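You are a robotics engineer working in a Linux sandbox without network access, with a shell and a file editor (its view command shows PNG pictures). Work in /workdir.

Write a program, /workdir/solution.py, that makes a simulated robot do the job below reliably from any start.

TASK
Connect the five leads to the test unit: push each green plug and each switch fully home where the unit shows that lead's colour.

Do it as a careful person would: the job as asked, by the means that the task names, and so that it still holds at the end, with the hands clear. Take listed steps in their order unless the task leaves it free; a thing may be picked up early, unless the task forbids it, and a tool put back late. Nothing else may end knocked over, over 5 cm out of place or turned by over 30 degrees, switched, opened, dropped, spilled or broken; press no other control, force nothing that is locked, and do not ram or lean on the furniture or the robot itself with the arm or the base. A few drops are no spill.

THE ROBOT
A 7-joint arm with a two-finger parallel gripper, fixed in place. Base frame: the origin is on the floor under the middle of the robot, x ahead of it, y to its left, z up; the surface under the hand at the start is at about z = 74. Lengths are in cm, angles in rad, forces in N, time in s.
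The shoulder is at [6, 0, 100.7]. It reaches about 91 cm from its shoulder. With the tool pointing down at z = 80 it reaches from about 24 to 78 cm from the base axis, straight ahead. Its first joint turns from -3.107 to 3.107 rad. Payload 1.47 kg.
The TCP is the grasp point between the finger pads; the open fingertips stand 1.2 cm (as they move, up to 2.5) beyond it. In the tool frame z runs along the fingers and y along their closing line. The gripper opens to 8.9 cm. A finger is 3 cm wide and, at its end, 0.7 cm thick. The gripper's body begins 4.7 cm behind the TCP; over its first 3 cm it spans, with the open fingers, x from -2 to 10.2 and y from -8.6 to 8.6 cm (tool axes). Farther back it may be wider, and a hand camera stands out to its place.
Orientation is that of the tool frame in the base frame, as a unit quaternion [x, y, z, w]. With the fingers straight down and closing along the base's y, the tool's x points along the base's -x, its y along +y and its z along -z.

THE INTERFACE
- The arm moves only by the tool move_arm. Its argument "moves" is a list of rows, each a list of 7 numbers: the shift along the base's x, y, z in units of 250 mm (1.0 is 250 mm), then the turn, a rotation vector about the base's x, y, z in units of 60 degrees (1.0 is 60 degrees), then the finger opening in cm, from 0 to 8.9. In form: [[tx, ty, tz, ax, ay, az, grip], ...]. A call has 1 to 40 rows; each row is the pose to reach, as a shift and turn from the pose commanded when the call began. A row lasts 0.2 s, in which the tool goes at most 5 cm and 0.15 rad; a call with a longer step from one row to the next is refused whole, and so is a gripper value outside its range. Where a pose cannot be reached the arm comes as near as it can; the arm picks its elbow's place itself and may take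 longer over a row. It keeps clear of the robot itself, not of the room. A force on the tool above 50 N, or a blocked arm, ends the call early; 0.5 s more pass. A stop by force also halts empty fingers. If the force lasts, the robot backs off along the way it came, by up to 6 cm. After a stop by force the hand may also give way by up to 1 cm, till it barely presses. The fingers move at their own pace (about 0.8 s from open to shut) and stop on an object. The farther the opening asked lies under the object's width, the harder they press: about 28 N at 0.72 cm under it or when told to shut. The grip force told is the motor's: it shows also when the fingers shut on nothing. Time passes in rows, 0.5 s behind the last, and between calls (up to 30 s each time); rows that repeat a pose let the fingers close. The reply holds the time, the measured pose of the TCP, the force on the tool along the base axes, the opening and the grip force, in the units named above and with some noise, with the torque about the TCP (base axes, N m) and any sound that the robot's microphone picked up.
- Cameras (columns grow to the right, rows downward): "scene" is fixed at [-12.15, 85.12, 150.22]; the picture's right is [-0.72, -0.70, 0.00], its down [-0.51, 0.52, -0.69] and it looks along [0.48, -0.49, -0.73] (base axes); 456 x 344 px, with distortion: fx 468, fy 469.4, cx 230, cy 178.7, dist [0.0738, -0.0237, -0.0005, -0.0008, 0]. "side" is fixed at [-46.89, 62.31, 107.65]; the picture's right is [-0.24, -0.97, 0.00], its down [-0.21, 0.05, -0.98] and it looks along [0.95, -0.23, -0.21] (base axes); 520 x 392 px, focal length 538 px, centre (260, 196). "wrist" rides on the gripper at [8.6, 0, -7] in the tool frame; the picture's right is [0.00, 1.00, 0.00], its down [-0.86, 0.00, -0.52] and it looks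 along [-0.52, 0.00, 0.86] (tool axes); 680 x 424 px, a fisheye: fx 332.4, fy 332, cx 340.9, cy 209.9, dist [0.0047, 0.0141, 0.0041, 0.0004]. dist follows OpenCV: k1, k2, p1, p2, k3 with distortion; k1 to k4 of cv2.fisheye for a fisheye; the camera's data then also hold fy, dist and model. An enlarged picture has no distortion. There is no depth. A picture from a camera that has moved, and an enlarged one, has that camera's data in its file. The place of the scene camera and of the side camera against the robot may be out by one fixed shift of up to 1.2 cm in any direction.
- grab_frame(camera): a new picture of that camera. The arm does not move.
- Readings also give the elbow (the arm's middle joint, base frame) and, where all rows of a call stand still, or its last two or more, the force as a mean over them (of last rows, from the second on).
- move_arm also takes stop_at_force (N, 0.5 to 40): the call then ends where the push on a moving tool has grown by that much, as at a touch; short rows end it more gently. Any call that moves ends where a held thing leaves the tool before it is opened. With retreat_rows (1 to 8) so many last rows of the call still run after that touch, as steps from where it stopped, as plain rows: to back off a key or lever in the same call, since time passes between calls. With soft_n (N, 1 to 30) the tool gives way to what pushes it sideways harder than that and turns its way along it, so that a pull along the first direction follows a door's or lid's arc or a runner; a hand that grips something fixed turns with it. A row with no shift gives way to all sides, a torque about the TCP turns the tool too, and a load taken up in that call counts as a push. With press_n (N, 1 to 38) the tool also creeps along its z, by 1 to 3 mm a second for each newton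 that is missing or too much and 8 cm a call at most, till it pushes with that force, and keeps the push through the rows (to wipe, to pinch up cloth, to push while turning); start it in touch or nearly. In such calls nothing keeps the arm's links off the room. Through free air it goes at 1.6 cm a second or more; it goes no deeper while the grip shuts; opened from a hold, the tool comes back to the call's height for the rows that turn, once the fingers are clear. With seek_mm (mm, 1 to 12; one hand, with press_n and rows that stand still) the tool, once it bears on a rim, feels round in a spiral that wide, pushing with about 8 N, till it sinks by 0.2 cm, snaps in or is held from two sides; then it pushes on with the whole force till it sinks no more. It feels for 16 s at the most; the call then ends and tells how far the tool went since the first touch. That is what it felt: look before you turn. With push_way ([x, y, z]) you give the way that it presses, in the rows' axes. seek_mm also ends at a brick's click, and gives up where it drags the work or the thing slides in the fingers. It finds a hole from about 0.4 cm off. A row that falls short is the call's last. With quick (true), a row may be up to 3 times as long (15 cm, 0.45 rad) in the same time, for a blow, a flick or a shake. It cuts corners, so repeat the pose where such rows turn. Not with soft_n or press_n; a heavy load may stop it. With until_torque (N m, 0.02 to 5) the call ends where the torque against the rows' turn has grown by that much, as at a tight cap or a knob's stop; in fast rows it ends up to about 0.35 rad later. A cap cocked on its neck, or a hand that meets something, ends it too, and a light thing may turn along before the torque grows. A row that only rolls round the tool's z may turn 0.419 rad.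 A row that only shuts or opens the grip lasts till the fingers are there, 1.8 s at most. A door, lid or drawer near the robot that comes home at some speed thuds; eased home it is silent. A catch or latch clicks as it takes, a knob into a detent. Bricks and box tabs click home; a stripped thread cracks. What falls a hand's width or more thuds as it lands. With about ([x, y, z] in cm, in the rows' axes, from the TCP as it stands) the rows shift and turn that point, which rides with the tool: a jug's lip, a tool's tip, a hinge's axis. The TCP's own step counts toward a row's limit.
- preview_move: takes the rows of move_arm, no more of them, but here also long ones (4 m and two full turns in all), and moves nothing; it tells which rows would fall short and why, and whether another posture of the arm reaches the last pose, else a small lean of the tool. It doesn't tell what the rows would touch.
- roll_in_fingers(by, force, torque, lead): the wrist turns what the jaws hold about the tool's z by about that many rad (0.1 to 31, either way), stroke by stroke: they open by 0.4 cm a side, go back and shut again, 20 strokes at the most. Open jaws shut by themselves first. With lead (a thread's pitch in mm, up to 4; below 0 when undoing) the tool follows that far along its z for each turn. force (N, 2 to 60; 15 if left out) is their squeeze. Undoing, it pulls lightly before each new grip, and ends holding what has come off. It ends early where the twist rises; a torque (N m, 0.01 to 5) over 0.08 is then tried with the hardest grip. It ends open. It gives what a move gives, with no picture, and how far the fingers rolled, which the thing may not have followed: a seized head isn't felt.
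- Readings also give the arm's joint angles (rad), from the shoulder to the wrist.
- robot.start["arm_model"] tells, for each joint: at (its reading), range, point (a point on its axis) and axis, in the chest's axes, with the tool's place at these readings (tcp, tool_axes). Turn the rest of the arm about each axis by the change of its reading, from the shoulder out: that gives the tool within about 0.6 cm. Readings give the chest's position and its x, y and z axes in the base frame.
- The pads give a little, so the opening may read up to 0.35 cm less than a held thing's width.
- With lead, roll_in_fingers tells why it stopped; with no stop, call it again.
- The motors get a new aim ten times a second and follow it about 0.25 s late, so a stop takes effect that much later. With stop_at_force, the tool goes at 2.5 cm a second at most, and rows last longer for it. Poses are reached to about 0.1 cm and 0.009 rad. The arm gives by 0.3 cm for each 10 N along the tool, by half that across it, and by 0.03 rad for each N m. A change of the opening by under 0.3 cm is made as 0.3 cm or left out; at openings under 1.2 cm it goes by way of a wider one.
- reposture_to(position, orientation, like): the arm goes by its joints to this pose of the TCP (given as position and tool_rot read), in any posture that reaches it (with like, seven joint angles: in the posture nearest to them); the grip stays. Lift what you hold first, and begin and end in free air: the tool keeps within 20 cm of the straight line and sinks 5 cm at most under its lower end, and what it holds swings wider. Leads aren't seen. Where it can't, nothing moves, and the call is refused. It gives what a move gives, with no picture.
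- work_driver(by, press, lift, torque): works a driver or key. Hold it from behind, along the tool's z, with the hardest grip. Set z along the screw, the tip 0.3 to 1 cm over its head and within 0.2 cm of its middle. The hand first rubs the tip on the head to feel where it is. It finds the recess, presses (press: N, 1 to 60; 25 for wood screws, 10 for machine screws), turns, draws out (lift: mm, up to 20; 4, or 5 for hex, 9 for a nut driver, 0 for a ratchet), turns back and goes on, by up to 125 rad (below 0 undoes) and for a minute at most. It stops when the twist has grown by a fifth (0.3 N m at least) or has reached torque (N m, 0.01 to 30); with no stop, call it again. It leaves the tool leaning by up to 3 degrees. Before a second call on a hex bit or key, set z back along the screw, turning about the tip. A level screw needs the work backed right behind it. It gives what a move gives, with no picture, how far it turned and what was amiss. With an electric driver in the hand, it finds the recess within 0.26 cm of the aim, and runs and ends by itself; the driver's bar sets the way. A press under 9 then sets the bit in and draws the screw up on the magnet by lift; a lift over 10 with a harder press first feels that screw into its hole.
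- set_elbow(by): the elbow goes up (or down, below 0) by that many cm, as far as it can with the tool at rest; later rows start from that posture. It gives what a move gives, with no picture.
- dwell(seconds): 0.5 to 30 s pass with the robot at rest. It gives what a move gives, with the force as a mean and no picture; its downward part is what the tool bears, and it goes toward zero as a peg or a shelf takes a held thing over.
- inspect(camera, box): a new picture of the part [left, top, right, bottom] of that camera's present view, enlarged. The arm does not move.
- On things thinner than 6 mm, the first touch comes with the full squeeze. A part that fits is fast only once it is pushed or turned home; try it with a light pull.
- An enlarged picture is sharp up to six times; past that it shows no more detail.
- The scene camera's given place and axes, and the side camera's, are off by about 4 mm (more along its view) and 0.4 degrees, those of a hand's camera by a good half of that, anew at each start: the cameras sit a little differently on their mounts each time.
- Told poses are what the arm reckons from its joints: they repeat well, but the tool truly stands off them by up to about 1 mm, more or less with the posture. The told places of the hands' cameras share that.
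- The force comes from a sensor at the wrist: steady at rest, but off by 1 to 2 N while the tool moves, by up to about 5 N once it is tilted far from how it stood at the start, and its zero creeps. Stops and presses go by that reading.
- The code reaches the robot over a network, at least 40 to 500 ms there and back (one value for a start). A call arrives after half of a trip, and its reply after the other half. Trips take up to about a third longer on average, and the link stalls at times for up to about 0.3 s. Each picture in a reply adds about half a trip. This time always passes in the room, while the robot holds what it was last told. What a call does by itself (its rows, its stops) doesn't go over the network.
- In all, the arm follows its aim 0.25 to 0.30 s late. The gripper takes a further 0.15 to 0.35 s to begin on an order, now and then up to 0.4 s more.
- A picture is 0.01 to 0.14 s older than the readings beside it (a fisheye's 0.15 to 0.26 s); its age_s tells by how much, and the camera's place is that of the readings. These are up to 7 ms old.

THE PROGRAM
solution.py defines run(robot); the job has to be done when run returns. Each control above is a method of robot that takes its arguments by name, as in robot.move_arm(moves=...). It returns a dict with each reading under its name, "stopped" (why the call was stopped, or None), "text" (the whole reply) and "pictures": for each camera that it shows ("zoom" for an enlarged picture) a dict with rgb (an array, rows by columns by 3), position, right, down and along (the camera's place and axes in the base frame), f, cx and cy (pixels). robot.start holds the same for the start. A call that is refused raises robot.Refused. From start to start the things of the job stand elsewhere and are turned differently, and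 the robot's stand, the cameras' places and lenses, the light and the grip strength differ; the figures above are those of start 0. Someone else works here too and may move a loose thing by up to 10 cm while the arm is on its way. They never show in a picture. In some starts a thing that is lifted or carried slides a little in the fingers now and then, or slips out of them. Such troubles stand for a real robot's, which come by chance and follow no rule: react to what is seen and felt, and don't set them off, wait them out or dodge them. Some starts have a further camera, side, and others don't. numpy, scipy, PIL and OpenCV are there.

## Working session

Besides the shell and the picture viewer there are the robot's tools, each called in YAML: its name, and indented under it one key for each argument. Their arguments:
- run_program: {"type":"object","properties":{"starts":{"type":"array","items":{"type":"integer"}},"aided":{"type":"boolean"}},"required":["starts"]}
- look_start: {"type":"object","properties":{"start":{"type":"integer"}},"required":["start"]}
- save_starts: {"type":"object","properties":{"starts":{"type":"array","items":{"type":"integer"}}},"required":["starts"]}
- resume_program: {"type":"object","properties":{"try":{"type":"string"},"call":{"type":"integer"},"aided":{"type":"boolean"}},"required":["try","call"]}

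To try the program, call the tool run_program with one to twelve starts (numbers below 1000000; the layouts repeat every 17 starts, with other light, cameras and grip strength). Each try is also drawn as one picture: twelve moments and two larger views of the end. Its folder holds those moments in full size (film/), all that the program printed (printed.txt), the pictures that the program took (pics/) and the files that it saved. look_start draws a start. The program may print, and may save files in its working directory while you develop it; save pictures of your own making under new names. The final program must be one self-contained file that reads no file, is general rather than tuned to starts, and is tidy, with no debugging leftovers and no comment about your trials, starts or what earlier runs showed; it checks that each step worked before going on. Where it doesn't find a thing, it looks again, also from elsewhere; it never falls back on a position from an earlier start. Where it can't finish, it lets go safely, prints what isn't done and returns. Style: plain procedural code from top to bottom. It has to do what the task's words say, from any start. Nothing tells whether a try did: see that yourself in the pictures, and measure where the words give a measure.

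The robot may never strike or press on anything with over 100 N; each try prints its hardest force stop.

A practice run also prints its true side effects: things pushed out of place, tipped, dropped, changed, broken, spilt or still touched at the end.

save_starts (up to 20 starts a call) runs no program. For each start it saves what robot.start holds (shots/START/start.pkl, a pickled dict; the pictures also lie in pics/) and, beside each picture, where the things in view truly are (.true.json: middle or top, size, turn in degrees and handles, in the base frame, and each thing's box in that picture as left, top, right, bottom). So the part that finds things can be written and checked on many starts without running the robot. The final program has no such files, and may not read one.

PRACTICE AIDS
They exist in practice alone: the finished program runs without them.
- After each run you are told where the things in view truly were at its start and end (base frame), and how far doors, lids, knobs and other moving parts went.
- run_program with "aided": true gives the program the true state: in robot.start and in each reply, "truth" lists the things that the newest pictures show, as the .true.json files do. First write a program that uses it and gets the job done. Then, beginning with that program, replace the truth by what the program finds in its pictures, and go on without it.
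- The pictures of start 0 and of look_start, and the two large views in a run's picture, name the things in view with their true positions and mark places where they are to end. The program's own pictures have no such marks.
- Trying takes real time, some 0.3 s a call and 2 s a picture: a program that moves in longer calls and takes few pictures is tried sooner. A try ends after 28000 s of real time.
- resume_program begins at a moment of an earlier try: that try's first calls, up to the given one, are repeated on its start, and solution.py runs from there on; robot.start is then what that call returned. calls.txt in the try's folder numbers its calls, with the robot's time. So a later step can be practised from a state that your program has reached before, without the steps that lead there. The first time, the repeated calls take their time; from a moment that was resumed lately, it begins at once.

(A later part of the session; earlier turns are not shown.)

```bash
cd /workdir && cat src/d_arm.py src/e_unit.py src/f_chart.py
```

```text
# The arm

def rows_to(job, target, step, hold):
    now = tool_pose(job['reading'])
    shift = target[:3, 3] - now[:3, 3]
    turn = Rotation.from_matrix(target[:3, :3] @ now[:3, :3].T).as_rotvec()
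    count = max(min(math.ceil(np.linalg.norm(shift) / step), 36 - hold), math.ceil(np.linalg.norm(turn) / 0.12), 1)
    shares = [k / count for k in range(1, count + 1)] + [1.0] * hold
    return [[*map(float, shift * s / 25), *map(float, turn * s / (math.pi / 3)), job['opening']] for s in shares]


def move(job, target, step=3.5, hold=1, **options):
    """Moves the tool in a straight line. Returns False if the move was stopped on the way."""
    job['reading'] = job['robot'].move_arm(moves=rows_to(job, target, step, hold), **options)
    return job['reading']['stopped'] is None


def here(job):
    return tool_pose(job['reading'])


def distance_to(job, target):
    return np.linalg.norm(target[:3, 3] - here(job)[:3, 3])


def move_exactly(job, target):
    for _ in range(3):
        move(job, target)
        if distance_to(job, target) < 0.04:
            break
    return distance_to(job, target) < 0.3


def set_opening(job, opening):
    job['opening'] = opening
    move(job, here(job), hold=4)


def rise(job, height=TRAVEL_HEIGHT, step=2.5):
    missing = job['table'] + height - here(job)[2, 3]
    if missing > 0.3:
        move(job, pose((0, 0, missing)) @ here(job), step, hold=0)


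def look(job, at=None, size=0.0):
    """A picture from the hand's camera: all of it, or enlarged to show size cm around a point."""
    if at is None:
        picture = job['robot'].grab_frame(camera='wrist')['pictures']['wrist']
    else:
        lens = dict(job['lens'], pose=here(job) @ job['camera'] @ job['mount'])
        half = min(lens['f'] * size / np.linalg.norm(at - lens['pose'][:3, 3]), 200)
        middle = np.clip(project(lens, at), half, np.array(lens['rgb'].shape[1::-1]) - half)
        box = [int(round(v)) for v in (*(middle - half), *(middle + half))]
        picture = job['robot'].inspect(camera='wrist', box=box)['pictures']['zoom']
    return make_view(picture, job['mount'])


def hand_for_view(job, point, height, yaw, pitch=0.3):
    """The tool's pose that puts the camera at a height straight above a point."""
    tool = hand((0, 0, 0), yaw, pitch)
    return pose(np.array(point) + (0, 0, height) - (tool @ job['camera'])[:3, 3]) @ tool


def room_from_wall(job, tool):
    """How far the hand and its camera are from the wall on the right."""
    tool = inverse(job['unit']) @ tool
    return tool[1, 3] - WALL - 9.5 + 2.5 * min(tool[1, 0], 0)


def within_reach(job, tool):
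    """A pose of the downward tool, moved off the wall, toward the shoulder or away from the base as far as needed."""
    tool = pose(job['unit'][:3, 1] * max(-room_from_wall(job, tool), 0)) @ tool
    out, up = tool[:2, 3] - job['shoulder'][:2], tool[2, 3] + WRIST_OFFSET[1] - job['shoulder'][2]
    farthest = WRIST_OFFSET[0] + math.sqrt(ARM_LENGTH ** 2 - up ** 2)
    place = job['shoulder'][:2] + out * min(1, farthest / np.linalg.norm(out))
    return pose((*(place * max(1, NEAREST / np.linalg.norm(place)) - tool[:2, 3]), 0)) @ tool


def straighten(job):
    """Brings the elbow back between shoulder and wrist, clear of the wall and of the joints' limits. Needs free air."""
    tool, joints = here(job), job['reading']['joint angles']
    x, y, _ = apply(tool, (0, 0, -WRIST_OFFSET[1])) - job['shoulder']
    azimuth = math.atan2(y, x)
    if max(abs(joints[0] - azimuth), abs(joints[2])) < 0.45:
        return
    like = [azimuth, joints[1], 0.0, joints[3], 0.0, joints[5], wrapped(azimuth - math.atan2(tool[1, 0], tool[0, 0]))]
    try:
        job['reading'] = job['robot'].reposture_to(position=job['reading']['position'], orientation=job['reading']['tool_rot'], like=like)
    except job['robot'].Refused:
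        job['reading'] = job['robot'].set_elbow(by=10)
    debug('    straighten', np.array(joints), np.array(job['reading']['joint angles']), distance_to(job, tool))


def go_over(job, target):
    """Takes the hand to a pose high over the table, turning it the way that leaves the wrist room."""
    roll = job['reading']['joint angles'][6]
    if abs(roll) > 1.0 and abs(roll + angles(inverse(here(job)) @ target)[0]) > 2.8:
        move(job, here(job) @ pose(yaw=-roll), hold=0)
    for _ in range(2):
        move(job, target, hold=2)
        straighten(job)
        if distance_to(job, target) < 1:
            break
# Finding the unit and the camera's true place

def nearest_hue(looks, names):
    hues = features([PAINT[name] for name in names])[:, 1:]
    return np.argmax(looks[..., 1:] @ (hues / np.linalg.norm(hues, axis=1)[:, None]).T, -1)


def label_spots(view):
    """The middles of all spots of strong colour that have a label's size, taken to lie at the labels' height."""
    points = grid((-40, 100), (-100, 100), SURFACE + SOCKET_HEIGHT + LABEL_AT[1], 0.25)
    pixels = project(view, points)
    seen = in_picture(view, pixels)
    if not seen.any():
        return []
    rgb = sample(view['rgb'], pixels)
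    looks = features(balance(rgb, np.median(rgb[seen], 0)))
    hue = nearest_hue(looks, ('red', 'orange', 'yellow', 'blue', 'green'))
    strong = seen & (np.hypot(looks[..., 1], looks[..., 2]) > 0.3)
    spots = []
    for k in range(4):
        mask = cv2.morphologyEx((strong & (hue == k)).astype(np.uint8), cv2.MORPH_OPEN,
                                cv2.getStructuringElement(cv2.MORPH_ELLIPSE, (7, 7)))
        _, _, stats, middles = cv2.connectedComponentsWithStats(mask)
        spots += [points[0, 0, :2] + 0.25 * middle[::-1]
                  for middle, area in zip(middles[1:], stats[1:, 4] / 16) if 6 < area < 20]
    return spots


def rough_unit(view):
    """The unit's pose from its row of labels, or None if too few of them show."""
    spots = np.array(label_spots(view)).reshape(-1, 2)
    places = np.array(SOCKET_PLACES)
    best, unit = 5.5, None
    for one, other in itertools.permutations(spots, 2):
        span = np.linalg.norm(one - other)
        left = (one - other) / max(span, 1e-6)
        ahead = np.array([left[1], -left[0]])
        if span < 12 or ahead @ one < 0:
            continue
        for a, b in itertools.combinations(places, 2):
            if abs(a - b - span) > 1.2:
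                continue
            middle = (one + other) / 2 - left * (a + b) / 2
            gaps = np.linalg.norm(spots - (middle + places[:, None] * left)[:, None], axis=2).min(1)
            score = np.clip(1.5 - gaps, 0, 1).sum() - 0.01 * np.minimum(gaps, 1.5).sum()
            if score > best:
                best = score
                unit = pose((*(middle - ahead * LABEL_AT[0]), SURFACE + SOCKET_HEIGHT), math.atan2(ahead[1], ahead[0]))
    return unit


def search_unit(job):
    for picture in job['robot'].start['pictures'].values():
        unit = rough_unit(make_view(picture))
        if unit is not None:
            return unit
    for azimuth in (0.4, 1.0, -0.3, -0.9):
        go_over(job, pose(yaw=azimuth) @ hand((45, 0, SURFACE + 32), 0, 0.5))
        for camera in ('wrist', 'scene'):
            unit = rough_unit(make_view(job['robot'].grab_frame(camera=camera)['pictures'][camera]))
            if unit is not None:
                return unit
    return None


def calibrate_camera(job, view):
    """Finds how the hand's camera sits on its mount from the open fingertips in its picture."""
    told = view['pose'] @ inverse(job['mount'])
    tool = told @ inverse(job['camera'])
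    view = dict(view, pose=told)
    parts = finger_model(job['reading']['gripper_width'])
    starts = [shift_onto_edges(view, parts, pose(told[:3, 2] * nearer) @ tool, 0.8) for nearer in (-0.6, -0.2, 0.2, 0.6)]
    seen, share = max((fit(view, parts, start, (0.6, 0.6, 0.6, 0.004, 0.004, 0.004), (0.4, 0.3, 0.2, 0.1, 0.06, 0.06),
                           pivot=job['camera'][:3, 3]) for start in starts), key=lambda result: result[1])
    if share > 0.7:
        job['mount'] = inverse(told) @ tool @ inverse(seen) @ told
    return share > 0.7


def table_colour(job, view):
    """The usual colour of the table in a picture, taken where the unit doesn't hide it."""
    points = apply(job['unit'], grid((-32, -3), (-36, 36), -SOCKET_HEIGHT, 0.4))
    pixels = project(view, points)
    seen = in_picture(view, pixels)
    return np.median(sample(view['rgb'], pixels)[seen], 0) if seen.sum() > 20 else np.median(view['rgb'], (0, 1))


def paint_at(job, view, points, names):
    """Which of some paints a picture shows at some points."""
    seen = np.median(sample(view['rgb'], project(view, points)).reshape(-1, 3), 0)
    gaps = features(balance(seen, table_colour(job, view))) - features([PAINT[name] for name in names])
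    return names[np.argmin(np.linalg.norm(gaps, axis=1))]


def read_labels(job, view):
    x, z = LABEL_AT
    return [paint_at(job, view, apply(job['unit'], grid((x - 0.6, x + 0.6), (y - 1, y + 1), z, 0.2)), COLOURS)
            for y in SOCKET_PLACES]


def green_side(job, view):
    """Which half of the row has the green sockets: 1 for the left, -1 for the right."""
    ground = table_colour(job, view)
    green = 0
    for y in SOCKET_PLACES:
        points = apply(job['unit'] @ pose((0, y, 0), pitch=math.pi / 2), grid((-1, 1), (-1.2, 1.2), 0, 0.1))
        looks = features(balance(sample(view['rgb'], project(view, points)), ground))
        green += np.sign(y) * np.mean(np.linalg.norm(looks[..., 1:] - features(PAINT['green'])[1:], axis=-1) < 0.2)
    return np.sign(green)


def survey_unit(job):
    """Measures the unit and lists its sockets by kind and colour. Returns False if it can't be made out."""
    job['unit'] = search_unit(job)
    if job['unit'] is None:
        return False
    yaw = angles(job['unit'])[0]
    go_over(job, hand_for_view(job, apply(job['unit'], (-7, 0, 0)), 26, yaw, 0.4))
    set_opening(job, FULL_OPENING)
    for aside, height in ((0, 0), (3, 2), (-3, 4)):
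        move(job, hand_for_view(job, apply(job['unit'], (-7, aside, 0)), 26 + height, yaw, 0.4))
        view = look(job)
        if not calibrate_camera(job, view):
            continue
        view = look(job)
        unit = rough_unit(view)
        if unit is None:
            continue
        job['unit'] = unit
        colours = read_labels(job, view)
        unit, share = fit(view, label_model(colours, SOCKET_PLACES), unit, (1, 1, 1, 1e-4, 1e-4, 0.05),
                          (0.8, 0.6, 0.4, 0.3, 0.2, 0.2), 'top')
        job['unit'] = unit
        side = green_side(job, view)
        sockets = {('plug' if y * side > 0 else 'switch', colour): y for colour, y in zip(colours, SOCKET_PLACES)}
        debug('unit', unit[:3, 3], math.degrees(angles(unit)[0]), share, colours, side, job['mount'][:3, 3])
        if share > 0.5 and len(sockets) == len(SOCKET_PLACES):
            job.update(sockets=sockets, labels=label_model(colours, SOCKET_PLACES), table=unit[2, 3] - SOCKET_HEIGHT, yaw=angles(unit)[0])
            return True
    return False


# Charts: what a picture shows at each place of the table, as seen from above in the unit's frame

def cells(points):
    """The column and row in a chart of points in the unit's frame."""
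    return (np.asarray(points)[..., 1::-1] - CHART_CORNER[::-1]) / CHART_STEP


def chart_points():
    return np.dstack([CHART_CORNER + CHART_STEP * np.moveaxis(np.indices(CHART_SHAPE), 0, -1), np.full(CHART_SHAPE, CHART_LEVEL)])


def read_chart(chart, points):
    column, row = np.moveaxis(np.round(cells(points)).astype(int), -1, 0)
    return chart[np.clip(row, 0, chart.shape[0] - 1), np.clip(column, 0, chart.shape[1] - 1)]


def shadow(parts, place, eye):
    """The cells of a chart that a model hides from the eye."""
    mask = np.zeros(CHART_SHAPE, np.uint8)
    for part in parts:
        rays = apply(place, part['corners']) - eye
        outline = cells(eye + rays * (CHART_LEVEL - eye[2]) / np.minimum(rays[:, 2:], -1.0))
        cv2.fillConvexPoly(mask, cv2.convexHull(np.round(outline).astype(np.int32)), 1)
    return mask > 0


def disc(radius):
    size = 2 * round(radius / CHART_STEP) + 1
    return cv2.getStructuringElement(cv2.MORPH_ELLIPSE, (size, size))


def grown(mask, radius):
    return cv2.dilate(mask.astype(np.uint8), disc(radius)) > 0


def cleaned(mask):
    return cv2.morphologyEx(mask.astype(np.uint8), cv2.MORPH_OPEN, np.ones((3, 3))) > 0


def distances_from(mask):
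    return np.minimum(CHART_STEP * cv2.distanceTransform((~mask).astype(np.uint8), cv2.DIST_L2, 5), 100)


def eye_of(job, view):
    return apply(inverse(job['unit']), view['pose'][:3, 3])


def make_chart(job, view):
    """For each cell, the index in SHADES of what the picture shows there."""
    pixels = project(view, apply(job['unit'], chart_points()))
    eye = eye_of(job, view)
    tool = inverse(job['unit']) @ view['pose'] @ inverse(job['camera'] @ job['mount'])
    seen = in_picture(view, pixels) & ~shadow([UNIT_BODY], np.eye(4), eye) & ~shadow(OPEN_FINGERS, tool, eye)
    rgb = balance(sample(view['rgb'], pixels), table_colour(job, view))
    rgb[~seen] = PAINT['table']
    looks = cv2.GaussianBlur(features(rgb), (0, 0), 0.6)
    around = features(cv2.medianBlur(np.clip(rgb, 0, 255).astype(np.uint8), 45))
    lighter = looks[..., 0] - around[..., 0]
    chart = np.full(CHART_SHAPE, SHADES.index('table'), np.uint8)
    chart[lighter < -0.15] = SHADES.index('dark')
    chart[lighter > 0.06] = SHADES.index('white')
    names = ('red', 'orange', 'yellow', 'blue', 'green')
    hue = looks[..., 1:] - features(PAINT['table'])[1:]
    coloured = np.linalg.norm(hue, axis=-1) > 0.2
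    chart[coloured] = np.array([SHADES.index(name) for name in names])[nearest_hue(looks[coloured], names)]
    large_things = np.linalg.norm(around[..., 1:] - features(PAINT['table'])[1:], axis=-1) > 0.3
    chart[~seen | grown(cv2.erode(large_things.astype(np.uint8), disc(1.2)), 2.6)] = SHADES.index('unseen')
    return chart


def patch(xs, ys):
    """Points that fill a rectangle and its mirror image."""
    x, y = np.meshgrid(*(np.linspace(*span, 2 + int((span[1] - span[0]) / 0.3)) for span in (xs, ys)))
    return np.c_[np.r_[x.flat, x.flat], np.r_[y.flat, -y.ravel()]]


def turned(points, yaw):
    """Points in the plane, turned by each of some angles."""
    c, s = np.cos(yaw)[..., None], np.sin(yaw)[..., None]
    return np.stack([c * points[:, 0] - s * points[:, 1], s * points[:, 0] + c * points[:, 1]], -1)


def cell_places(mask, every=2):
    return CHART_CORNER + CHART_STEP * every * np.argwhere(mask[::every, ::every])


def shows(chart, *shades):
    return np.isin(chart, [SHADES.index(shade) for shade in shades])


def spot_connector(chart, end, where):
    """The pose in the unit's frame at which a chart looks most like a connector, and how much (0 to 1)."""
    kind, colour = end
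    lead = shows(chart, colour)
    if kind == 'plug':
        core, anchor = shows(chart, 'green'), (-0.9, 0)
        marks = [(core, patch((-0.9, -0.2), (0.1, 0.35)), 1), (core, patch((-1.75, -1.0), (0.45, 0.5)), 0.5),
                 (lead, patch((-2.55, -2.15), (0.05, 0.25)), 2), (lead, patch((-6.1, -5.7), (0.0, 0.15)), 1.5),
                 (shows(chart, 'white', 'dark', 'table'), patch((-5.1, -3.1), (0.1, 0.4)), 0.5)]
        beside = patch((0.4, 0.5), (0.1, 0.4))
    else:
        core, anchor = lead, (-1.9, 0)
        marks = [(shows(chart, 'dark'), patch((-0.6, -0.25), (0.15, 0.8)), 1), (lead, patch((-1.35, -1.0), (0.6, 1.05)), 1.5),
                 (lead, patch((-3.2, -1.2), (0.15, 0.65)), 2), (lead, patch((-4.1, -3.5), (0.0, 0.12)), 0.5)]
        beside = np.vstack([patch((-4.6, -2.2), (1.3, 1.4)), patch((-5.2, -4.0), (0.7, 0.9)), patch((-0.4, -0.1), (0.2, 1.0))])
    seeds = cell_places((cv2.blur(core.astype(np.float32), (9, 9)) > 0.55) & where)
    if not len(seeds):
        return None, 0.0
    yaws = np.arange(48) * 2 * np.pi / 48

    def share(mask, points):
        return read_chart(mask, seeds[:, None, None] + turned(points - anchor, yaws)).mean(-1)

    score = np.average([share(mask, points) for mask, points, _ in marks], 0, [weight for _, _, weight in marks])
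    score -= 0.6 * share(core, beside)
    seed, k = np.unravel_index(np.argmax(score), score.shape)
    return pose((*seeds[seed], KINDS[kind]['lying'] - SOCKET_HEIGHT), yaws[k]) @ pose((-anchor[0], 0, 0)), score[seed, k]


def around_point(point, radius):
    mask = np.zeros(CHART_SHAPE, np.uint8)
    return cv2.circle(mask, [int(v) for v in cells(point)], round(radius / CHART_STEP), 1, -1) > 0


def along_line(points, radius):
    mask = np.zeros(CHART_SHAPE, np.uint8)
    return grown(cv2.polylines(mask, [np.round(cells(points)).astype(np.int32)], False, 1), radius)


def trace_cable(chart, colour, tail, steps):
    """Follows a lead's cable backward from a connector's tail. Returns points 0.5 cm apart."""
    worth = shows(chart, colour) + 0.3 * shows(chart, 'dark') + 0.15 * shows(chart, *COLOURS)
    worth = cv2.GaussianBlur(worth.astype(np.float32), (0, 0), 1.5)
    bends = np.linspace(-0.36, 0.36, 7)
    paths, headings, scores = tail[None, None, :2, 3], np.array([angles(tail)[0] + math.pi]), np.zeros(1)
    for _ in range(steps):
        parent = np.repeat(np.arange(len(paths)), len(bends))
        headings = (headings[:, None] + bends).ravel()
        points = paths[parent, -1] + 0.5 * np.c_[np.cos(headings), np.sin(headings)]
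        scores = (scores[:, None] - 2.0 * bends ** 2).ravel() + read_chart(worth, points)
        order = np.argsort(-scores)
        _, first = np.unique(np.round(np.c_[points, headings][order] / 0.12), axis=0, return_index=True)
        keep = order[np.sort(first)[:150]]
        paths, headings, scores = np.concatenate([paths[parent[keep]], points[keep, None]], 1), headings[keep], scores[keep]
    return paths[0]
```

```bash
cd /workdir && cat src/g_find.py src/h_plan.py
```

```text
# Finding the connectors. An end is a pair of kind and colour; its place is its pose in the unit's frame.

def partner(end):
    return ('switch' if end[0] == 'plug' else 'plug'), end[1]


def name_of(end):
    return f"the {end[1]} lead's {end[0]}"


def home_place(job, end):
    return pose((KINDS[end[0]]['depth'], job['sockets'][end], 0))


def grip_point(end, place):
    return apply(place, (KINDS[end[0]]['grip'], 0, 0))


def footprint(end, place):
    return shadow(connector_model(*end)[:-1], place, place[:3, 3] + (0, 0, 1000))


def other_connectors(job, end):
    mask = np.zeros(CHART_SHAPE, bool)
    for other, place in job['loose'].items():
        if other != end:
            mask |= footprint(other, place)
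    return mask


def cable_of(job, chart, end, place, steps):
    """The line from a connector's nose along its cable, as far as it lies on the table."""
    chart = np.where(other_connectors(job, end), SHADES.index('dark'), chart)
    tail = place @ pose((-KINDS[end[0]]['length'], 0, 0))
    cable = trace_cable(chart, end[1], tail, steps)
    on_table = np.logical_and.accumulate(cable[:, 0] > TABLE_EDGE)
    return np.vstack([np.linspace(place[:2, 3], tail[:2, 3], 10), cable[1:][on_table[1:]]])


def view_from(job, point, height, yaw):
    """Takes the camera over a point of the unit's frame, or as near to that as leaves the arm room to fold."""
    point = apply(job['unit'], point)
    pitch = np.clip((np.linalg.norm(point[:2]) - 30) / 30, 0.05, 0.3)
    rise(job)
    job['opening'] = FULL_OPENING
    go_over(job, within_reach(job, hand_for_view(job, point, height, job['yaw'] + yaw, pitch)))


def socket_seen(job, view, end):
    """The pose of a socket's mouth, measured from the labels above it."""
    y = job['sockets'][end]
    near = [label for label, place in zip(job['labels'], SOCKET_PLACES) if abs(place - y) < 8]
    unit, share = fit(view, near, job['unit'], (0.3, 0.3, 0.3, 0.003, 0.002, 0.003), (0.4, 0.3, 0.2, 0.1, 0.1), 'top', (0, y, 0))
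    return pose(apply(unit if share > 0.5 else job['unit'], (0, y, 0)), job['yaw'])


def depth_in_socket(job, view, end):
    """How deep a connector is seen to sit in its socket, or None if it isn't there."""
    mouth = job['unit'] @ pose((0, job['sockets'][end], 0))
    parts = connector_model(*end, sleeve=None) + [block(None, (0, 1), 4, 2)]
    fits = [fit(view, parts, mouth @ pose((depth, 0, 0)), (0.4, 0.1, 0.05, 0.01, 0.02, 0.02), (0.3, 0.2, 0.1, 0.1), pivot=(-1, 0, 0))
            for depth in (KINDS[end[0]]['depth'], 0.3)]
    place, share = max(fits, key=lambda result: result[1])
    marks = (((-2.5, -2.1), 0.4), ((-5.9, -5.6), 0.35)) if end[0] == 'plug' else (((-2.2, -1.2), 0.48), ((-3.2, -2.4), 0.48))
    coloured = sum(paint_at(job, view, apply(place, grid(xs, (-0.15, 0.16), z, 0.1)), COLOURS + ('table', 'black')) == end[1]
                   for xs, z in marks)
    job['dev'].append('%s%s %.2f %d' % (end[1][0], end[0][0], share, coloured))  # dev
    there = coloured > 0 and share > 0.15 if end in job['snapped'] else coloured > 1 and share > 0.3
    return apply(inverse(mouth), place[:3, 3])[0] if there else None


def survey_table(job, spots):
    """Looks at the table from above some spots and notes which connectors are in their sockets and where the others lie."""
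    if apply(inverse(job['unit']), here(job)[:3, 3])[1] < 0:
        spots = spots[::-1]
    views = []
    for x, y in spots:
        view_from(job, (x, y, -SOCKET_HEIGHT), 26, 0)
        views.append(look(job))
    eyes = np.array([eye_of(job, view) for view in views])
    job['dev'] = []  # dev
    job['depths'] = {}
    for end, y in job['sockets'].items():
        depth = depth_in_socket(job, views[np.argmin(np.linalg.norm(eyes - (-5, y, 0), axis=1))], end)
        if depth is not None:
            job['depths'][end] = depth
    charts = [make_chart(job, view) for view in views]
    distances = [np.linalg.norm(chart_points() - eye, axis=-1) + 1000 * shows(chart, 'unseen') for chart, eye in zip(charts, eyes)]
    job['chart'] = np.choose(np.argmin(distances, 0), charts)
    job['loose'] = {}
    scores = {}
    for chart, eye, distance in zip(charts, eyes, distances):
        where = distance < 42
        for end in job['depths']:
            where &= ~grown(shadow(connector_model(*end), home_place(job, end), eye), 0.3)
        for end in set(job['sockets']) - set(job['depths']):
            place, score = spot_connector(chart, end, where & ~job['false leads'].get(end, np.False_))
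            if score > 0.55 and (score := score - 0.01 * read_chart(distance, place[:3, 3])) > scores.get(end, 0):
                scores[end], job['loose'][end] = score, place
    job['cables'] = {end: cable_of(job, job['chart'], end, place, 44) for end, place in job['loose'].items()}
    dev_survey(job, views, scores)  # dev


def resting(end, rough, pitch, roll):
    """A rough place, tipped and rolled, with the connector's lowest corner on the table."""
    place = rough @ pose((-1.5, 0, 0), pitch=pitch, roll=roll) @ pose((1.5, 0, 0))
    lowest = min(apply(place, part['corners'])[:, 2].min() for part in connector_model(*end)[:-1])
    return pose((0, 0, -SOCKET_HEIGHT - lowest)) @ place


def measure_loose(job, view, end, rough):
    """The place of a loose connector in an enlarged picture, and the share of its edges that were found there."""
    parts = connector_model(*end)
    best, found = -np.inf, None
    for pitch, roll in TILTS:
        start = shift_onto_edges(view, parts, job['unit'] @ resting(end, rough, pitch, roll), 0.6 if pitch == 0 else 1.0)
        loose = 1 if pitch == 0 else 2
        place, share = fit(view, parts, start, (0.5, 0.5, 0.2 * loose, 0.2 * loose, 0.1 * loose, 0.15 * loose),
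                           (0.4, 0.3, 0.2, 0.1, 0.06, 0.06), pivot=(-2.5, 0, 0))
        edges = len(visible_edges(parts, apply(inverse(place), view['pose'][:3, 3]), 'table')[0])
        score = share + 0.15 * math.log(max(edges, 1))
        if score > best:
            best, found = score, (inverse(job['unit']) @ place, share)
        if (pitch, roll) == (0, 0) and share > 0.93:
            break
    return found


def examine(job, end):
    """Takes a close look at a loose connector. Returns its place and a chart of its surroundings, or None."""
    rough = job['loose'][end]
    middle = grip_point(end, rough)
    view_from(job, middle, 19.5, np.clip(angles(rough)[0], -1.9, 1.9))
    view = look(job)
    chart = make_chart(job, view)
    where = around_point(middle, 12) & ~job['false leads'].get(end, np.False_)
    for other in job['depths']:
        where &= ~grown(shadow(connector_model(*other), home_place(job, other), eye_of(job, view)), 0.3)
    rough, score = spot_connector(chart, end, where)
    if score < 0.5:
        return None
    close = look(job, apply(job['unit'] @ rough, (-KINDS[end[0]]['length'] / 2, 0, 0)), 4.5)
    place, share = measure_loose(job, close, end, rough)
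    dev_close(job, end, view, close, place, score, share)  # dev
    if share < 0.6 or abs(angles(place)[2]) > MOST_ROLL:
        aside = math.copysign(9, -rough[1, 3] * rough[1, 1])
        view_from(job, apply(rough, (-3, aside, 0)), 19.5, np.clip(angles(rough)[0], -1.9, 1.9))
        close = look(job, apply(job['unit'] @ rough, (-KINDS[end[0]]['length'] / 2, 0, 0)), 4.5)
        again = measure_loose(job, close, end, rough)
        dev_close(job, end, view, close, again[0], score, again[1])  # dev
        if again[1] > min(share, 0.75):
            place, share = again
    if share < 0.35:
        return None
    return place, chart, eye_of(job, view)
# Choosing what to take next, where to hold it and where to lay it

def cable_when_home(job, colour):
    """The bow that a lead's cable will make on the table once both its ends are home."""
    a, b = (apply(home_place(job, (kind, colour)), (-KINDS[kind]['length'], 0, 0))[:2] for kind in KINDS)
    t = np.linspace(0, 1, 60)[:, None]
    for bow in range(30, 0, -1):
        pulls = (0.9 * a + 0.1 * b - (bow, 0), 0.1 * a + 0.9 * b - (bow, 0))
        path = (1 - t) ** 3 * a + 3 * t * (1 - t) * ((1 - t) * pulls[0] + t * pulls[1]) + t ** 3 * b
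        if np.linalg.norm(np.diff(path, axis=0), axis=1).sum() < CABLE_LENGTH:
            break
    return path


def lead_mask(job, colour):
    """The cells that a lead covers."""
    mask = np.zeros(CHART_SHAPE, bool)
    for end in itertools.product(KINDS, [colour]):
        if end in job['loose']:
            mask |= along_line(job['cables'][end], 0.2) | footprint(end, job['loose'][end])
        elif end in job['depths']:
            mask |= cleaned(shows(job['chart'], colour)) & (chart_points()[..., 0] > -28)
    return mask


def crossings(job, colour):
    """For each other lead that a loose lead meets, the points where it does."""
    line = np.vstack([job['cables'][kind, colour] for kind in KINDS])
    meets = {other: line[read_chart(grown(lead_mask(job, other), 0.3), line)] for other in COLOURS if other != colour}
    return {other: points for other, points in meets.items() if len(points)}


def is_hooked(job, colour):
    return any(colour in pair for pair in job['hooked'])


def overlap(job, path, end):
    """How far a loose connector has to go back for a cable along this path to stay off it and off its own cable."""
    behind = np.arange(26.0)
    line = apply(job['loose'][end], np.outer(-behind, (1, 0, 0)))[:, :2]
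    near = np.linalg.norm(line[:, None] - path, axis=2).min(1) < CABLE_GAP
    return behind[near].max() + 1 if near.any() else 0.0


def side_of(job, end):
    """1 if an end's socket is to the left of its partner's, else -1."""
    return np.sign(job['sockets'][end] - job['sockets'][partner(end)])


def leading_end(job, colour):
    """The end of a lead that gets to its socket without passing the other end, which would twist a loop into it."""
    def lead_over_partner(end):
        return side_of(job, end) * (job['sockets'][end] - grip_point(partner(end), job['loose'][partner(end)])[1])
    return ('plug', colour) if is_hooked(job, colour) else max(((kind, colour) for kind in KINDS), key=lead_over_partner)


def choose_step(job, ends):
    """The connector to work on next, and the paths of the cables that it has to make way for (none if it is to go home).

    A lead that is begun is finished first. A lead caught under another is hard to get out, so the leads go in the
    order that needs the least making way, and whatever the next one would cover is moved back before.
    """
    colours = sorted({colour for kind, colour in ends if partner((kind, colour)) in ends})
    job['hooked'] |= {frozenset((colour, other)) for colour in colours for other in crossings(job, colour)}
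    single = [end for end in ends if end[1] not in colours]
    if single:
        return min(single, key=lambda end: job['tries'][end]), []
    paths = {colour: cable_when_home(job, colour) for colour in colours}
    overlaps = {(colour, end): overlap(job, paths[colour], end) for colour in colours for end in ends}
    weights = np.array([2 if is_hooked(job, colour) else 1 for _, colour in ends])

    def earlier(order, end):
        return order[:order.index(end[1])]

    def trouble(order):
        shifts = np.array([max((overlaps[colour, end] for colour in earlier(order, end)), default=0) for end in ends])
        return weights @ ((shifts > 0) + shifts ** 2 / 200) + job['tries'][leading_end(job, order[0])]

    order = min(itertools.permutations(colours), key=trouble)
    in_the_way = [end for end in ends if end[1] != order[0] and overlaps[order[0], end] and job['shifts'][end] < 3]
    debug('    order', ''.join(colour[0] for colour in order), trouble(order), *['%s %d' % (tag(end), overlaps[order[0], end]) for end in in_the_way], 'hooked', *[''.join(c[0] for c in p) for p in job['hooked']])
    if not in_the_way:
        return leading_end(job, order[0]), []
    end = max(in_the_way, key=lambda end: overlaps[order[0], end])
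    return end, [paths[colour] for colour in earlier(order, end)]


def tall_things(job):
    mask = shadow([UNIT_BODY], np.eye(4), np.array([0, 0, 1000.0]))
    for end in job['depths']:
        mask |= footprint(end, home_place(job, end))
    return mask


def area_in(mask, place, xs, half_width):
    points = apply(place, grid(xs, (-half_width, half_width), 0, CHART_STEP))
    return read_chart(mask, points).sum() * CHART_STEP ** 2


def list_holds(job, end, place, chart, eye):
    """Places where the fingers could take a lead, from the connector's own grip backward along the cable.

    Each has its pose, its distance behind the nose, the opening it needs and the area of what is in the fingers' way.
    On a connector the fingers stay above cables that lie beside it; on a cable they go down to the table.
    """
    kind, colour = end
    size = KINDS[kind]
    line = cable_of(job, chart, end, place, 36)
    lengths = np.r_[0, np.cumsum(np.linalg.norm(np.diff(line, axis=0), axis=1))]
    outline = shadow(connector_model(*end)[:-1], place, eye)
    own = shows(chart, colour) & (grown(outline, 0.35) | along_line(line, 0.5))
    if kind == 'plug':
        own |= shows(chart, 'green', 'white') & grown(outline, 0.35)
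    cables = cleaned(shows(chart, *COLOURS) & ~own)
    on_top = cables & ~grown(~outline, 0.2)
    solids, tall = other_connectors(job, end), tall_things(job)
    holds = []
    for behind in np.arange(-size['grip'], max(lengths[-1] - 1.5, 4), 0.5):
        front, middle, back = np.array([np.interp(behind + np.array([-1.5, 0, 1.5]), lengths, axis) for axis in line.T]).T
        hold = pose((*(front + 2 * middle + back) / 4, -SOCKET_HEIGHT), math.atan2(*(front - back)[::-1]))
        on_body = behind < size['length'] + 0.8
        opening = BODY_OPENING if on_body else CABLE_OPENING
        clutter = area_in(solids | (on_top if on_body else cables), hold, (-1.7, 1.7), opening / 2 + 0.75)
        clutter += area_in(tall, hold, (-1.9, 1.9), opening / 2 + 2)
        clutter += sum(np.linalg.norm(hold[:2, 3] - spot) < 1.2 for spot in job['failed holds'][end]) * 0.05
        cost = clutter + 0.03 * area_in(cables | solids, hold, (-2, 2), opening / 2 + 1.2) + 0.015 * behind
        if not holds:
            clutter += area_in(on_top, hold, (1.7, behind), 1.2)
        if on_body or area_in(own, hold, (-1.5, 1.5), 0.4) > 0.3:
            holds.append({'pose': hold, 'behind': behind, 'opening': opening, 'clutter': clutter, 'cost': cost})
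    job['dev'] = (cables, on_top, line)  # dev
    return holds


def choose_resting_place(job, end, hold, paths):
    """Where to draw a hold to, so that the connector trails out onto a clear part of the table, behind some paths."""
    tall = tall_things(job)
    room = distances_from(tall | other_connectors(job, end) | cleaned(shows(job['chart'], 'unseen')))
    cables = np.any([lead_mask(job, colour) for colour in COLOURS if colour != end[1]], 0)
    if partner(end) in job['loose']:
        cables |= along_line(job['cables'][partner(end)][:40], 0.2)
    room_from_cables = distances_from(cables)
    bows = np.zeros(CHART_SHAPE, np.uint8)
    for path in paths:
        cv2.fillPoly(bows, [np.round(cells(path)).astype(np.int32)], 1)
    room_behind_bows = distances_from(bows > 0) - distances_from(bows == 0)
    best, choice = -np.inf, None
    for turn, distance in itertools.product(np.linspace(-1.4, 1.4, 29), range(4, 26)):
        goal = hold['pose'] @ pose(yaw=turn) @ pose((-distance, 0, 0))
        x, y = goal[:2, 3]
        body = apply(goal, [(hold['behind'] - behind, 0, 0) for behind in (0, 1.5, 3, 4.5, 6)])
        way = np.linspace(hold['pose'][:3, 3], goal[:3, 3], 2 * distance)
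        score = min(read_chart(room, body[1:4]).min(), 3.5) + min(read_chart(room, goal[:3, 3]), 2.5)
        score += 0.5 * min(read_chart(room_from_cables, body).min(), 2.5) - 0.3 * (read_chart(room_from_cables, way) < 0.25).sum()
        score -= 2 * max(CABLE_GAP + 1.5 - read_chart(room_behind_bows, body).min(), 0)
        score -= 0.08 * distance + abs(turn) + 2 * turn ** 2 + 1.5 * max(abs(angles(goal)[0]) - 0.8, 0)
        score -= 2 * (max(WORK_AREA[0] - x, 0) + max(x + 8, 0) + max(abs(y) - WORK_AREA[1], 0))
        score -= 2 * max(NEAREST - np.linalg.norm(apply(job['unit'], goal[:3, 3])[:2]), 0)
        score -= 5 * read_chart(tall, way).any()
        if partner(end) in job['depths']:
            span = apply(home_place(job, partner(end)), (-10, 0, 0))[:2] - apply(goal, (-4, 0, 0))[:2]
            score -= max(hold['behind'] + np.linalg.norm(span) + 7 - CABLE_LENGTH, 0)
        if score > best:
            best, choice = score, goal
    return choice


def hand_at(job, hold, height):
    """The tool's pose with the middle of its fingertips at a height above a pose in the unit's frame."""
    place = job['unit'] @ hold
    return hand((*place[:2, 3], job['table'] + height), angles(place)[0], 0.06) @ pose((0, -job['centre'], -FINGER_REACH))


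def choose_laying_way(job, end):
    """Poses and heights along an arc that lay a hanging lead down and bring its held end in front of its socket.

    The way begins flat, so that the hanging connector tips onto its underside as it meets the table.
    """
    solids = np.any([footprint(other, place) for other, place in job['loose'].items() if other[1] != end[1]] + [tall_things(job)], 0)
    room = distances_from(solids | cleaned(shows(job['chart'], 'unseen')))
    room_from_cables = distances_from(np.any([lead_mask(job, colour) for colour in COLOURS if colour != end[1]], 0))
    heights = dict(zip((0, 4, 8, 10, 12), (HANGING_LENGTH + 2, HANGING_LENGTH - 3, 27, 17, CARRY_HEIGHT + 1)))
    best, choice = -np.inf, None
    for first, last, x, aside in itertools.product(np.linspace(1.2, 2.4, 7), np.linspace(0.3, 1.8, 6), (-12, -15, -18), (-4, 0, 4, 8, 12)):
        yaws = side_of(job, end) * np.linspace(first, last, 13)
        points = np.cumsum([2.8 * heading(yaw) for yaw in yaws], 0)
        points += (x, job['sockets'][end] + side_of(job, end) * aside) - points[-1]
        way = [(pose((*points[k], -SOCKET_HEIGHT), yaws[k]), height) for k, height in heights.items()]
        tools = [hand_at(job, *stop) for stop in way]
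        landing = points[0] + np.outer((-7, -4, -1), heading(yaws[0]))
        score = min(read_chart(room, landing).min(), 4) + 0.7 * min(read_chart(room_from_cables, landing).min(), 2.5)
        score += 0.5 * min(read_chart(room, points).min(), 2) - 0.1 * abs(aside) - 0.5 * abs(first - 1.9) - 0.3 * abs(last - 0.9)
        score -= max(np.linalg.norm(within_reach(job, tool)[:3, 3] - tool[:3, 3]) for tool in tools)
        score -= max(landing[:, 0].max() + 9, 0) + max(WORK_AREA[0] - points[:, 0].min(), 0) + max(abs(points[:, 1]).max() - 26, 0)
        if score > best:
            best, choice = score, way
    return choice
```

```bash
cd /workdir && cat src/i_act.py src/x_dev.py
```

```text
# Taking, moving and pushing home

def heard(job, sound):
    return any(sound in line for line in job['reading']['text'].splitlines() if line.startswith('heard'))


def holding(job):
    return job['reading']['gripper_width'] > 0.04


def fingertips(job):
    """The pose in the unit's frame of the middle of the fingertips."""
    return inverse(job['unit']) @ here(job) @ pose((0, job['centre'], FINGER_REACH)) @ hand((0, 0, 0))


def let_go(job):
    set_opening(job, WORK_OPENING)
    rise(job)


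def carry(job, stops, limit=6):
    """Takes the fingertips through some poses and heights. Returns False if the lead held them back or slipped out."""
    for place, height in stops:
        if not move(job, within_reach(job, hand_at(job, place, height)), 0.6, hold=0, stop_at_force=limit) or not holding(job):
            say(job, '!! stopped')  # dev
            return False
    return True


def take(job, hold):
    """Brings the fingers down on both sides of a hold and shuts them. Returns False if they got nothing."""
    on_cable = hold['opening'] == CABLE_OPENING
    job['opening'] = hold['opening']
    move(job, hand_at(job, hold['pose'], 8))
    if not move(job, hand_at(job, hold['pose'], 2.4), 0.5, stop_at_force=5):
        return False
    move_exactly(job, hand_at(job, hold['pose'], 2.4))
    move(job, hand_at(job, hold['pose'], GRIP_HEIGHT), 0.3, stop_at_force=4)
    say(job, 'down')  # dev
    if distance_to(job, hand_at(job, hold['pose'], GRIP_HEIGHT)) > 0.5:
        return False
    if on_cable and job['reading']['stopped'] is None:
        move(job, hand_at(job, hold['pose'], -0.25), 0.06, stop_at_force=2.5)
        say(job, 'touch')  # dev
    set_opening(job, 0.0)
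    say(job, 'grip')  # dev
    return holding(job)


def lay_down(job, place):
    """Lowers what the fingers hold onto the table at a pose in the unit's frame and lets go."""
    move(job, hand_at(job, place, GRIP_HEIGHT), 0.4, stop_at_force=4)
    let_go(job)


def draw_clear(job, end, hold, paths):
    """Draws a connector backward, by its body or its cable, out of what crowds it."""
    goal = choose_resting_place(job, end, hold, paths)
    dev_hold(job, end, hold, goal)  # dev
    if not take(job, hold):
        job['failed holds'][end] += [hold['pose'][:2, 3]] * 4
        let_go(job)
        return
    if not carry(job, [(hold['pose'] @ pose((-2, 0, 0)), 1.2), (goal, 2.0)]):
        job['failed holds'][end].append(hold['pose'][:2, 3])
    lay_down(job, fingertips(job))


def roll_over(job, place, turn):
    """Rolls a connector about its length like a pencil, with the shut fingertips on top of it."""
    top = pose(apply(place, (-4.4, 0, 0)), angles(place)[0])
    start, finish = (top @ pose((0, 0.7 * turn * share, 0)) for share in (0.35, -1.65))
    job['opening'] = 0.0
    move(job, hand_at(job, start, 8))
    move(job, hand_at(job, start, 4))
    if not move(job, hand_at(job, start, 1.0), 0.1, stop_at_force=2):
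        say(job, 'on top')  # dev
        move(job, hand_at(job, finish, fingertips(job)[2, 3] + SOCKET_HEIGHT), 0.1, press_n=4)
        say(job, 'rolled')  # dev
    rise(job)


def turning(place, yaw, height):
    """Stops that turn the hand on the spot to a yaw, by way of facing the unit."""
    return [(pose(place[:3, 3], between), height) for between in np.linspace(angles(place)[0], yaw, 3)[1:]]


def lift_out(job, end, start):
    """Lifts a lead by one end till it hangs free of the others, and lays it down on top of them, toward its socket."""
    meets = list(crossings(job, end[1]).values())
    spot = np.vstack(meets).mean(0) if meets else job['cables'][end][-1]
    way = choose_laying_way(job, end)
    dev_way(job, way)  # dev
    halfway, above = (pose((*point, 0), angles(start)[0]) for point in ((start[:2, 3] + spot) / 2, spot))
    yaw = angles(way[0][0])[0]
    job['hooked'] = {pair for pair in job['hooked'] if end[1] not in pair}
    free = carry(job, [(start, 3), (halfway, 10), (above, 19), (above, 32), (above, HANGING_LENGTH + 3)], 4)
    dev_look(job)  # dev
    free = free and carry(job, turning(above, yaw, HANGING_LENGTH + 4) + [(pose(above[:3, 3], yaw), HANGING_LENGTH + 11)], 4)
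    dev_look(job)  # dev
    if free:
        carry(job, [(way[0][0], HANGING_LENGTH + 6)], 4)
        dev_look(job)  # dev
        return carry(job, way, 4)
    return holding(job) and carry(job, way[-2:], 4)


def measure_held(job, end, held):
    """Where the connector sits in the fingers, as its pose in the tool's frame, or None if it isn't seen there."""
    guess = here(job) @ held
    view = look(job, apply(guess, (-1.5, 0, 0)), 2.6)
    parts = connector_model(*end, sleeve=None)
    place, share = guess, 0.0
    for pitch in (0, 0.2, -0.2):
        start = shift_onto_edges(view, parts, guess @ pose((-3, 0, 0), pitch=pitch) @ pose((3, 0, 0)), 1.0)
        found = fit(view, parts, start, (0.3, 0.2, 0.2, 0.1, 0.1, 0.03), (0.3, 0.2, 0.15, 0.1, 0.06, 0.05), pivot=(-3, 0, 0))
        if found[1] > share + 0.03:
            place, share = found
    debug('    held', share, apply(inverse(guess), place[:3, 3]), np.degrees(angles(inverse(guess) @ place)))
    return inverse(here(job)) @ place if share > 0.6 else None


def push_home(job, end, mouth, held):
    """Pushes the held connector in by small steps, giving way sideways. Returns True once it has snapped in."""
    axes = mouth[:3, :3]
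    rest = np.array(job['reading']['wrist_force'])
    line = here(job)[:3, 3]
    snapped = False
    log = []  # dev
    for _ in range(24):
        force = axes.T @ (job['reading']['wrist_force'] - rest)
        depth = apply(inverse(mouth), (here(job) @ held)[:3, 3])[0]
        log.append('(%.2f|%.0f %.0f %.0f%s)' % (depth, *force, ' S' if heard(job, 'snap') else ''))  # dev
        blocked = force[0] < -30 and depth < 0.1
        if snapped or blocked or force[0] < -42 or depth > KINDS[end[0]]['depth'] + 0.6:
            break
        snapped = heard(job, 'snap')
        aside = axes.T @ (here(job)[:3, 3] - line)
        give = np.clip(aside + force / 50, -0.2, 0.2) - aside
        move(job, pose(axes @ (0.22, give[1], give[2])) @ here(job))
    snapped |= heard(job, 'snap')
    debug('    push', *log)
    for _ in range(3):
        force = job['reading']['wrist_force'] - rest
        if np.linalg.norm(force) < 2:
            break
        move(job, pose(force / 26) @ here(job))
    return snapped


def connect(job, end, place, hold):
    """Takes a connector by its grip, carries it to its socket and pushes it home. Returns True if it snapped in."""
    size = KINDS[end[0]]
    dev_hold(job, end, hold, None)  # dev
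    if not take(job, hold) or abs(job['reading']['gripper_width'] - size['width']) > 0.1:
        job['failed holds'][end].append(hold['pose'][:2, 3])
        let_go(job)
        return False
    held = inverse(here(job)) @ job['unit'] @ place
    mouth = job['unit'] @ pose((0, job['sockets'][end], 0))
    if end[0] == 'plug' and partner(end) in job['loose'] and is_hooked(job, end[1]):
        carried = lift_out(job, end, hold['pose'])
    elif job['snags'][end]:
        carried = carry(job, [(hold['pose'], CARRY_HEIGHT + 3), (pose((-6, job['sockets'][end], 0)), CARRY_HEIGHT + 3)])
    else:
        behind = pose((min(hold['pose'][0, 3], -13), job['sockets'][end], 0))
        carried = carry(job, [(hold['pose'], CARRY_HEIGHT), (behind, CARRY_HEIGHT)])
    if not (carried and carry(job, [(pose((-6, job['sockets'][end], 0)), CARRY_HEIGHT)])):
        if holding(job):
            job['snags'][end] += 1
            move(job, hand_at(job, hold['pose'], CARRY_HEIGHT), 2)
            lay_down(job, hold['pose'])
        return False
    for lower in (0, 0.15, -0.15, 0.3):
        move(job, mouth @ pose((-2, 0, 3)) @ inverse(held), 1.5)
        held = measure_held(job, end, held)
        if held is None:
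            break
        job['centre'] = grip_point(end, held)[1]
        mouth = socket_seen(job, look(job), end)
        job['table'] = mouth[2, 3] - SOCKET_HEIGHT
        move(job, mouth @ pose((-1.0, 0, -lower)) @ inverse(held), 1.5)
        move_exactly(job, mouth @ pose((-0.35, 0, -lower)) @ inverse(held))
        if push_home(job, end, mouth, held):
            let_go(job)
            return True
        move(job, mouth @ pose((-1.5, 0, 0)) @ inverse(held), 0.5)
    behind = pose((-22, job['sockets'][end], 0))
    carry(job, [(behind, CARRY_HEIGHT)])
    lay_down(job, behind)
    return False


def work_on(job, end, paths):
    """One step for a loose connector: connects it if the fingers have room at its grip, else draws it clear."""
    seen = examine(job, end)
    if seen is None:
        job['false leads'][end] = job['false leads'].get(end, np.False_) | around_point(grip_point(end, job['loose'][end]), 3)
        return
    job['false leads'] = {}
    place, chart, eye = seen
    job['loose'][end] = place
    holds = list_holds(job, end, place, chart, eye)
    if job['snags'][end] > 1:
        job['snags'][end] = 0
        draw_clear(job, end, min(holds, key=lambda hold: hold['cost'] - 0.03 * hold['behind']), paths)
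    elif paths or holds[0]['clutter'] > 0.08:
        draw_clear(job, end, min(holds, key=lambda hold: hold['cost']), paths)
    elif connect(job, end, place, holds[0]):
        job['snapped'].add(end)


def run(robot):
    start = robot.start
    wrist = start['pictures']['wrist'] if 'wrist' in start['pictures'] else robot.grab_frame(camera='wrist')['pictures']['wrist']
    job = {'robot': robot, 'reading': start, 'opening': FULL_OPENING, 'table': SURFACE, 'lens': make_view(wrist),
           'camera': inverse(tool_pose(start)) @ camera_pose(wrist), 'mount': np.eye(4), 'centre': 0.0,
           'shoulder': np.add(start['chest position'], start['arm_model']['point'][0]),
           'snapped': set(), 'hooked': set(), 'false leads': {}, 'failed holds': collections.defaultdict(list),
           'tries': collections.Counter(), 'shifts': collections.Counter(), 'snags': collections.Counter()}
    dev_begin(job)  # dev
    if not survey_unit(job):
        print('Nothing is connected: the test unit could not be made out.')
        return
    for _ in range(32):
        survey_table(job, SURVEY_SPOTS)
        ends = [end for end in job['loose'] if job['tries'][end] < 7]
        if not ends:
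            break
        end, paths = choose_step(job, ends)
        job['shifts' if paths else 'tries'][end] += 1
        work_on(job, end, paths)
    dev_end(job)  # dev
    print('not home:', [name_of(end) for end in job['sockets'] if end not in job['depths']])
import pickle
np.set_printoptions(precision=2, suppress=True, linewidth=200)
DEV = {'n': 0, 'out': [], 'names': {}, 'log': open('log.txt', 'w') if __name__ != '__main__' else None}
def debug(*a):
    print(*[round(float(v), 2) if isinstance(v, float) else v for v in a], file=DEV['log'], flush=True)

def tag(end): return end[1][0].upper() + end[0][0]

def say(job, what):
    r = job['reading']
    extra = [l for l in r['text'].split('\n') if l.startswith(('heard', 'the tool went'))]
    debug('   ', what, r['time_s'], apply(inverse(job['unit']), r['position']), 'F', r['wrist_force'], 'w', r['gripper_width'], (r['stopped'] or '')[15:55], *extra)

def slim(v): return dict({k: x for k, x in v.items() if k not in ('features', 'rgb')}, file=DEV['names'][id(v['rgb'])])

def dev_begin(job):
    robot = job['robot']
    class Spy:
        Refused = robot.Refused; start = robot.start
        def __getattr__(self, name):
            def call(**k):
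                r = getattr(robot, name)(**k); DEV['calls'] = DEV.get('calls', 0) + 1
                for cam, p in r.get('pictures', {}).items(): DEV['names'][id(p['rgb'])] = '%03d_%s' % (DEV['calls'], cam)
                for l in r.get('text', '').split('\n'):
                    if (l.startswith('heard') and 'snap' not in l) or 'left the tool' in l: debug('    !!', DEV['calls'], l[:90])
                return r
            return call
    job['robot'] = Spy()

def dev_survey(job, views, scores):
    DEV['n'] += 1
    DEV['out'].append(('survey', DEV['n'], [slim(v) for v in views], dict(job['loose']), dict(job['depths'])))
    dev_end(job)
    debug('#%d call %d t %.0f' % (DEV['n'], DEV.get('calls', 0), job['reading']['time_s']), 'in:', ' '.join('%s %.2f' % (tag(e), d) for e, d in job['depths'].items()), '| lost:', [tag(e) for e in job['sockets'] if e not in job['depths'] and e not in job['loose']])
    debug('    seat', ' | '.join(job['dev']))
    debug('    loose', ' '.join('%s(%.0f %.0f %.0f° %.2f)' % (tag(e), *grip_point(e, P)[:2], math.degrees(angles(P)[0]), scores[e]) for e, P in job['loose'].items()))

def dev_close(job, end, view, close, place, score, share):
    DEV['out'].append(('close', DEV['n'], end, slim(view), slim(close), place))
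    debug('  ', tag(end), 'score', score, 'share', share, grip_point(end, place), np.degrees(angles(place)))

def dev_hold(job, end, hold, goal):
    DEV['out'].append(('hold', DEV['n'], end, hold, goal, [np.packbits(m) for m in job['dev'][:2]], job['dev'][2]))
    debug('   ', 'CONNECT' if goal is None else 'DRAW', tag(end), 'call', DEV.get('calls', 0), 'behind', hold['behind'], 'clutter', hold['clutter'], *(() if goal is None else ('to', goal[:2, 3], math.degrees(angles(goal)[0]))))

def dev_way(job, way):
    DEV['out'].append(('way', DEV['n'], way))
    debug('    LIFT', *['(%.0f %.0f %.0f°)' % (*P[:2, 3], math.degrees(angles(P)[0])) for P, _ in way])

def dev_look(job):
    job['robot'].grab_frame(camera='scene')
    DEV['out'].append(('hang', DEV['n'], DEV['calls'], slim(look(job)), here(job)))

def dev_end(job):
    keep = {k: job[k] for k in ('unit', 'sockets', 'camera', 'mount', 'yaw', 'table', 'labels', 'centre', 'shoulder') if k in job}
    pickle.dump((keep, DEV['out']), open('out.pkl', 'wb'))
```

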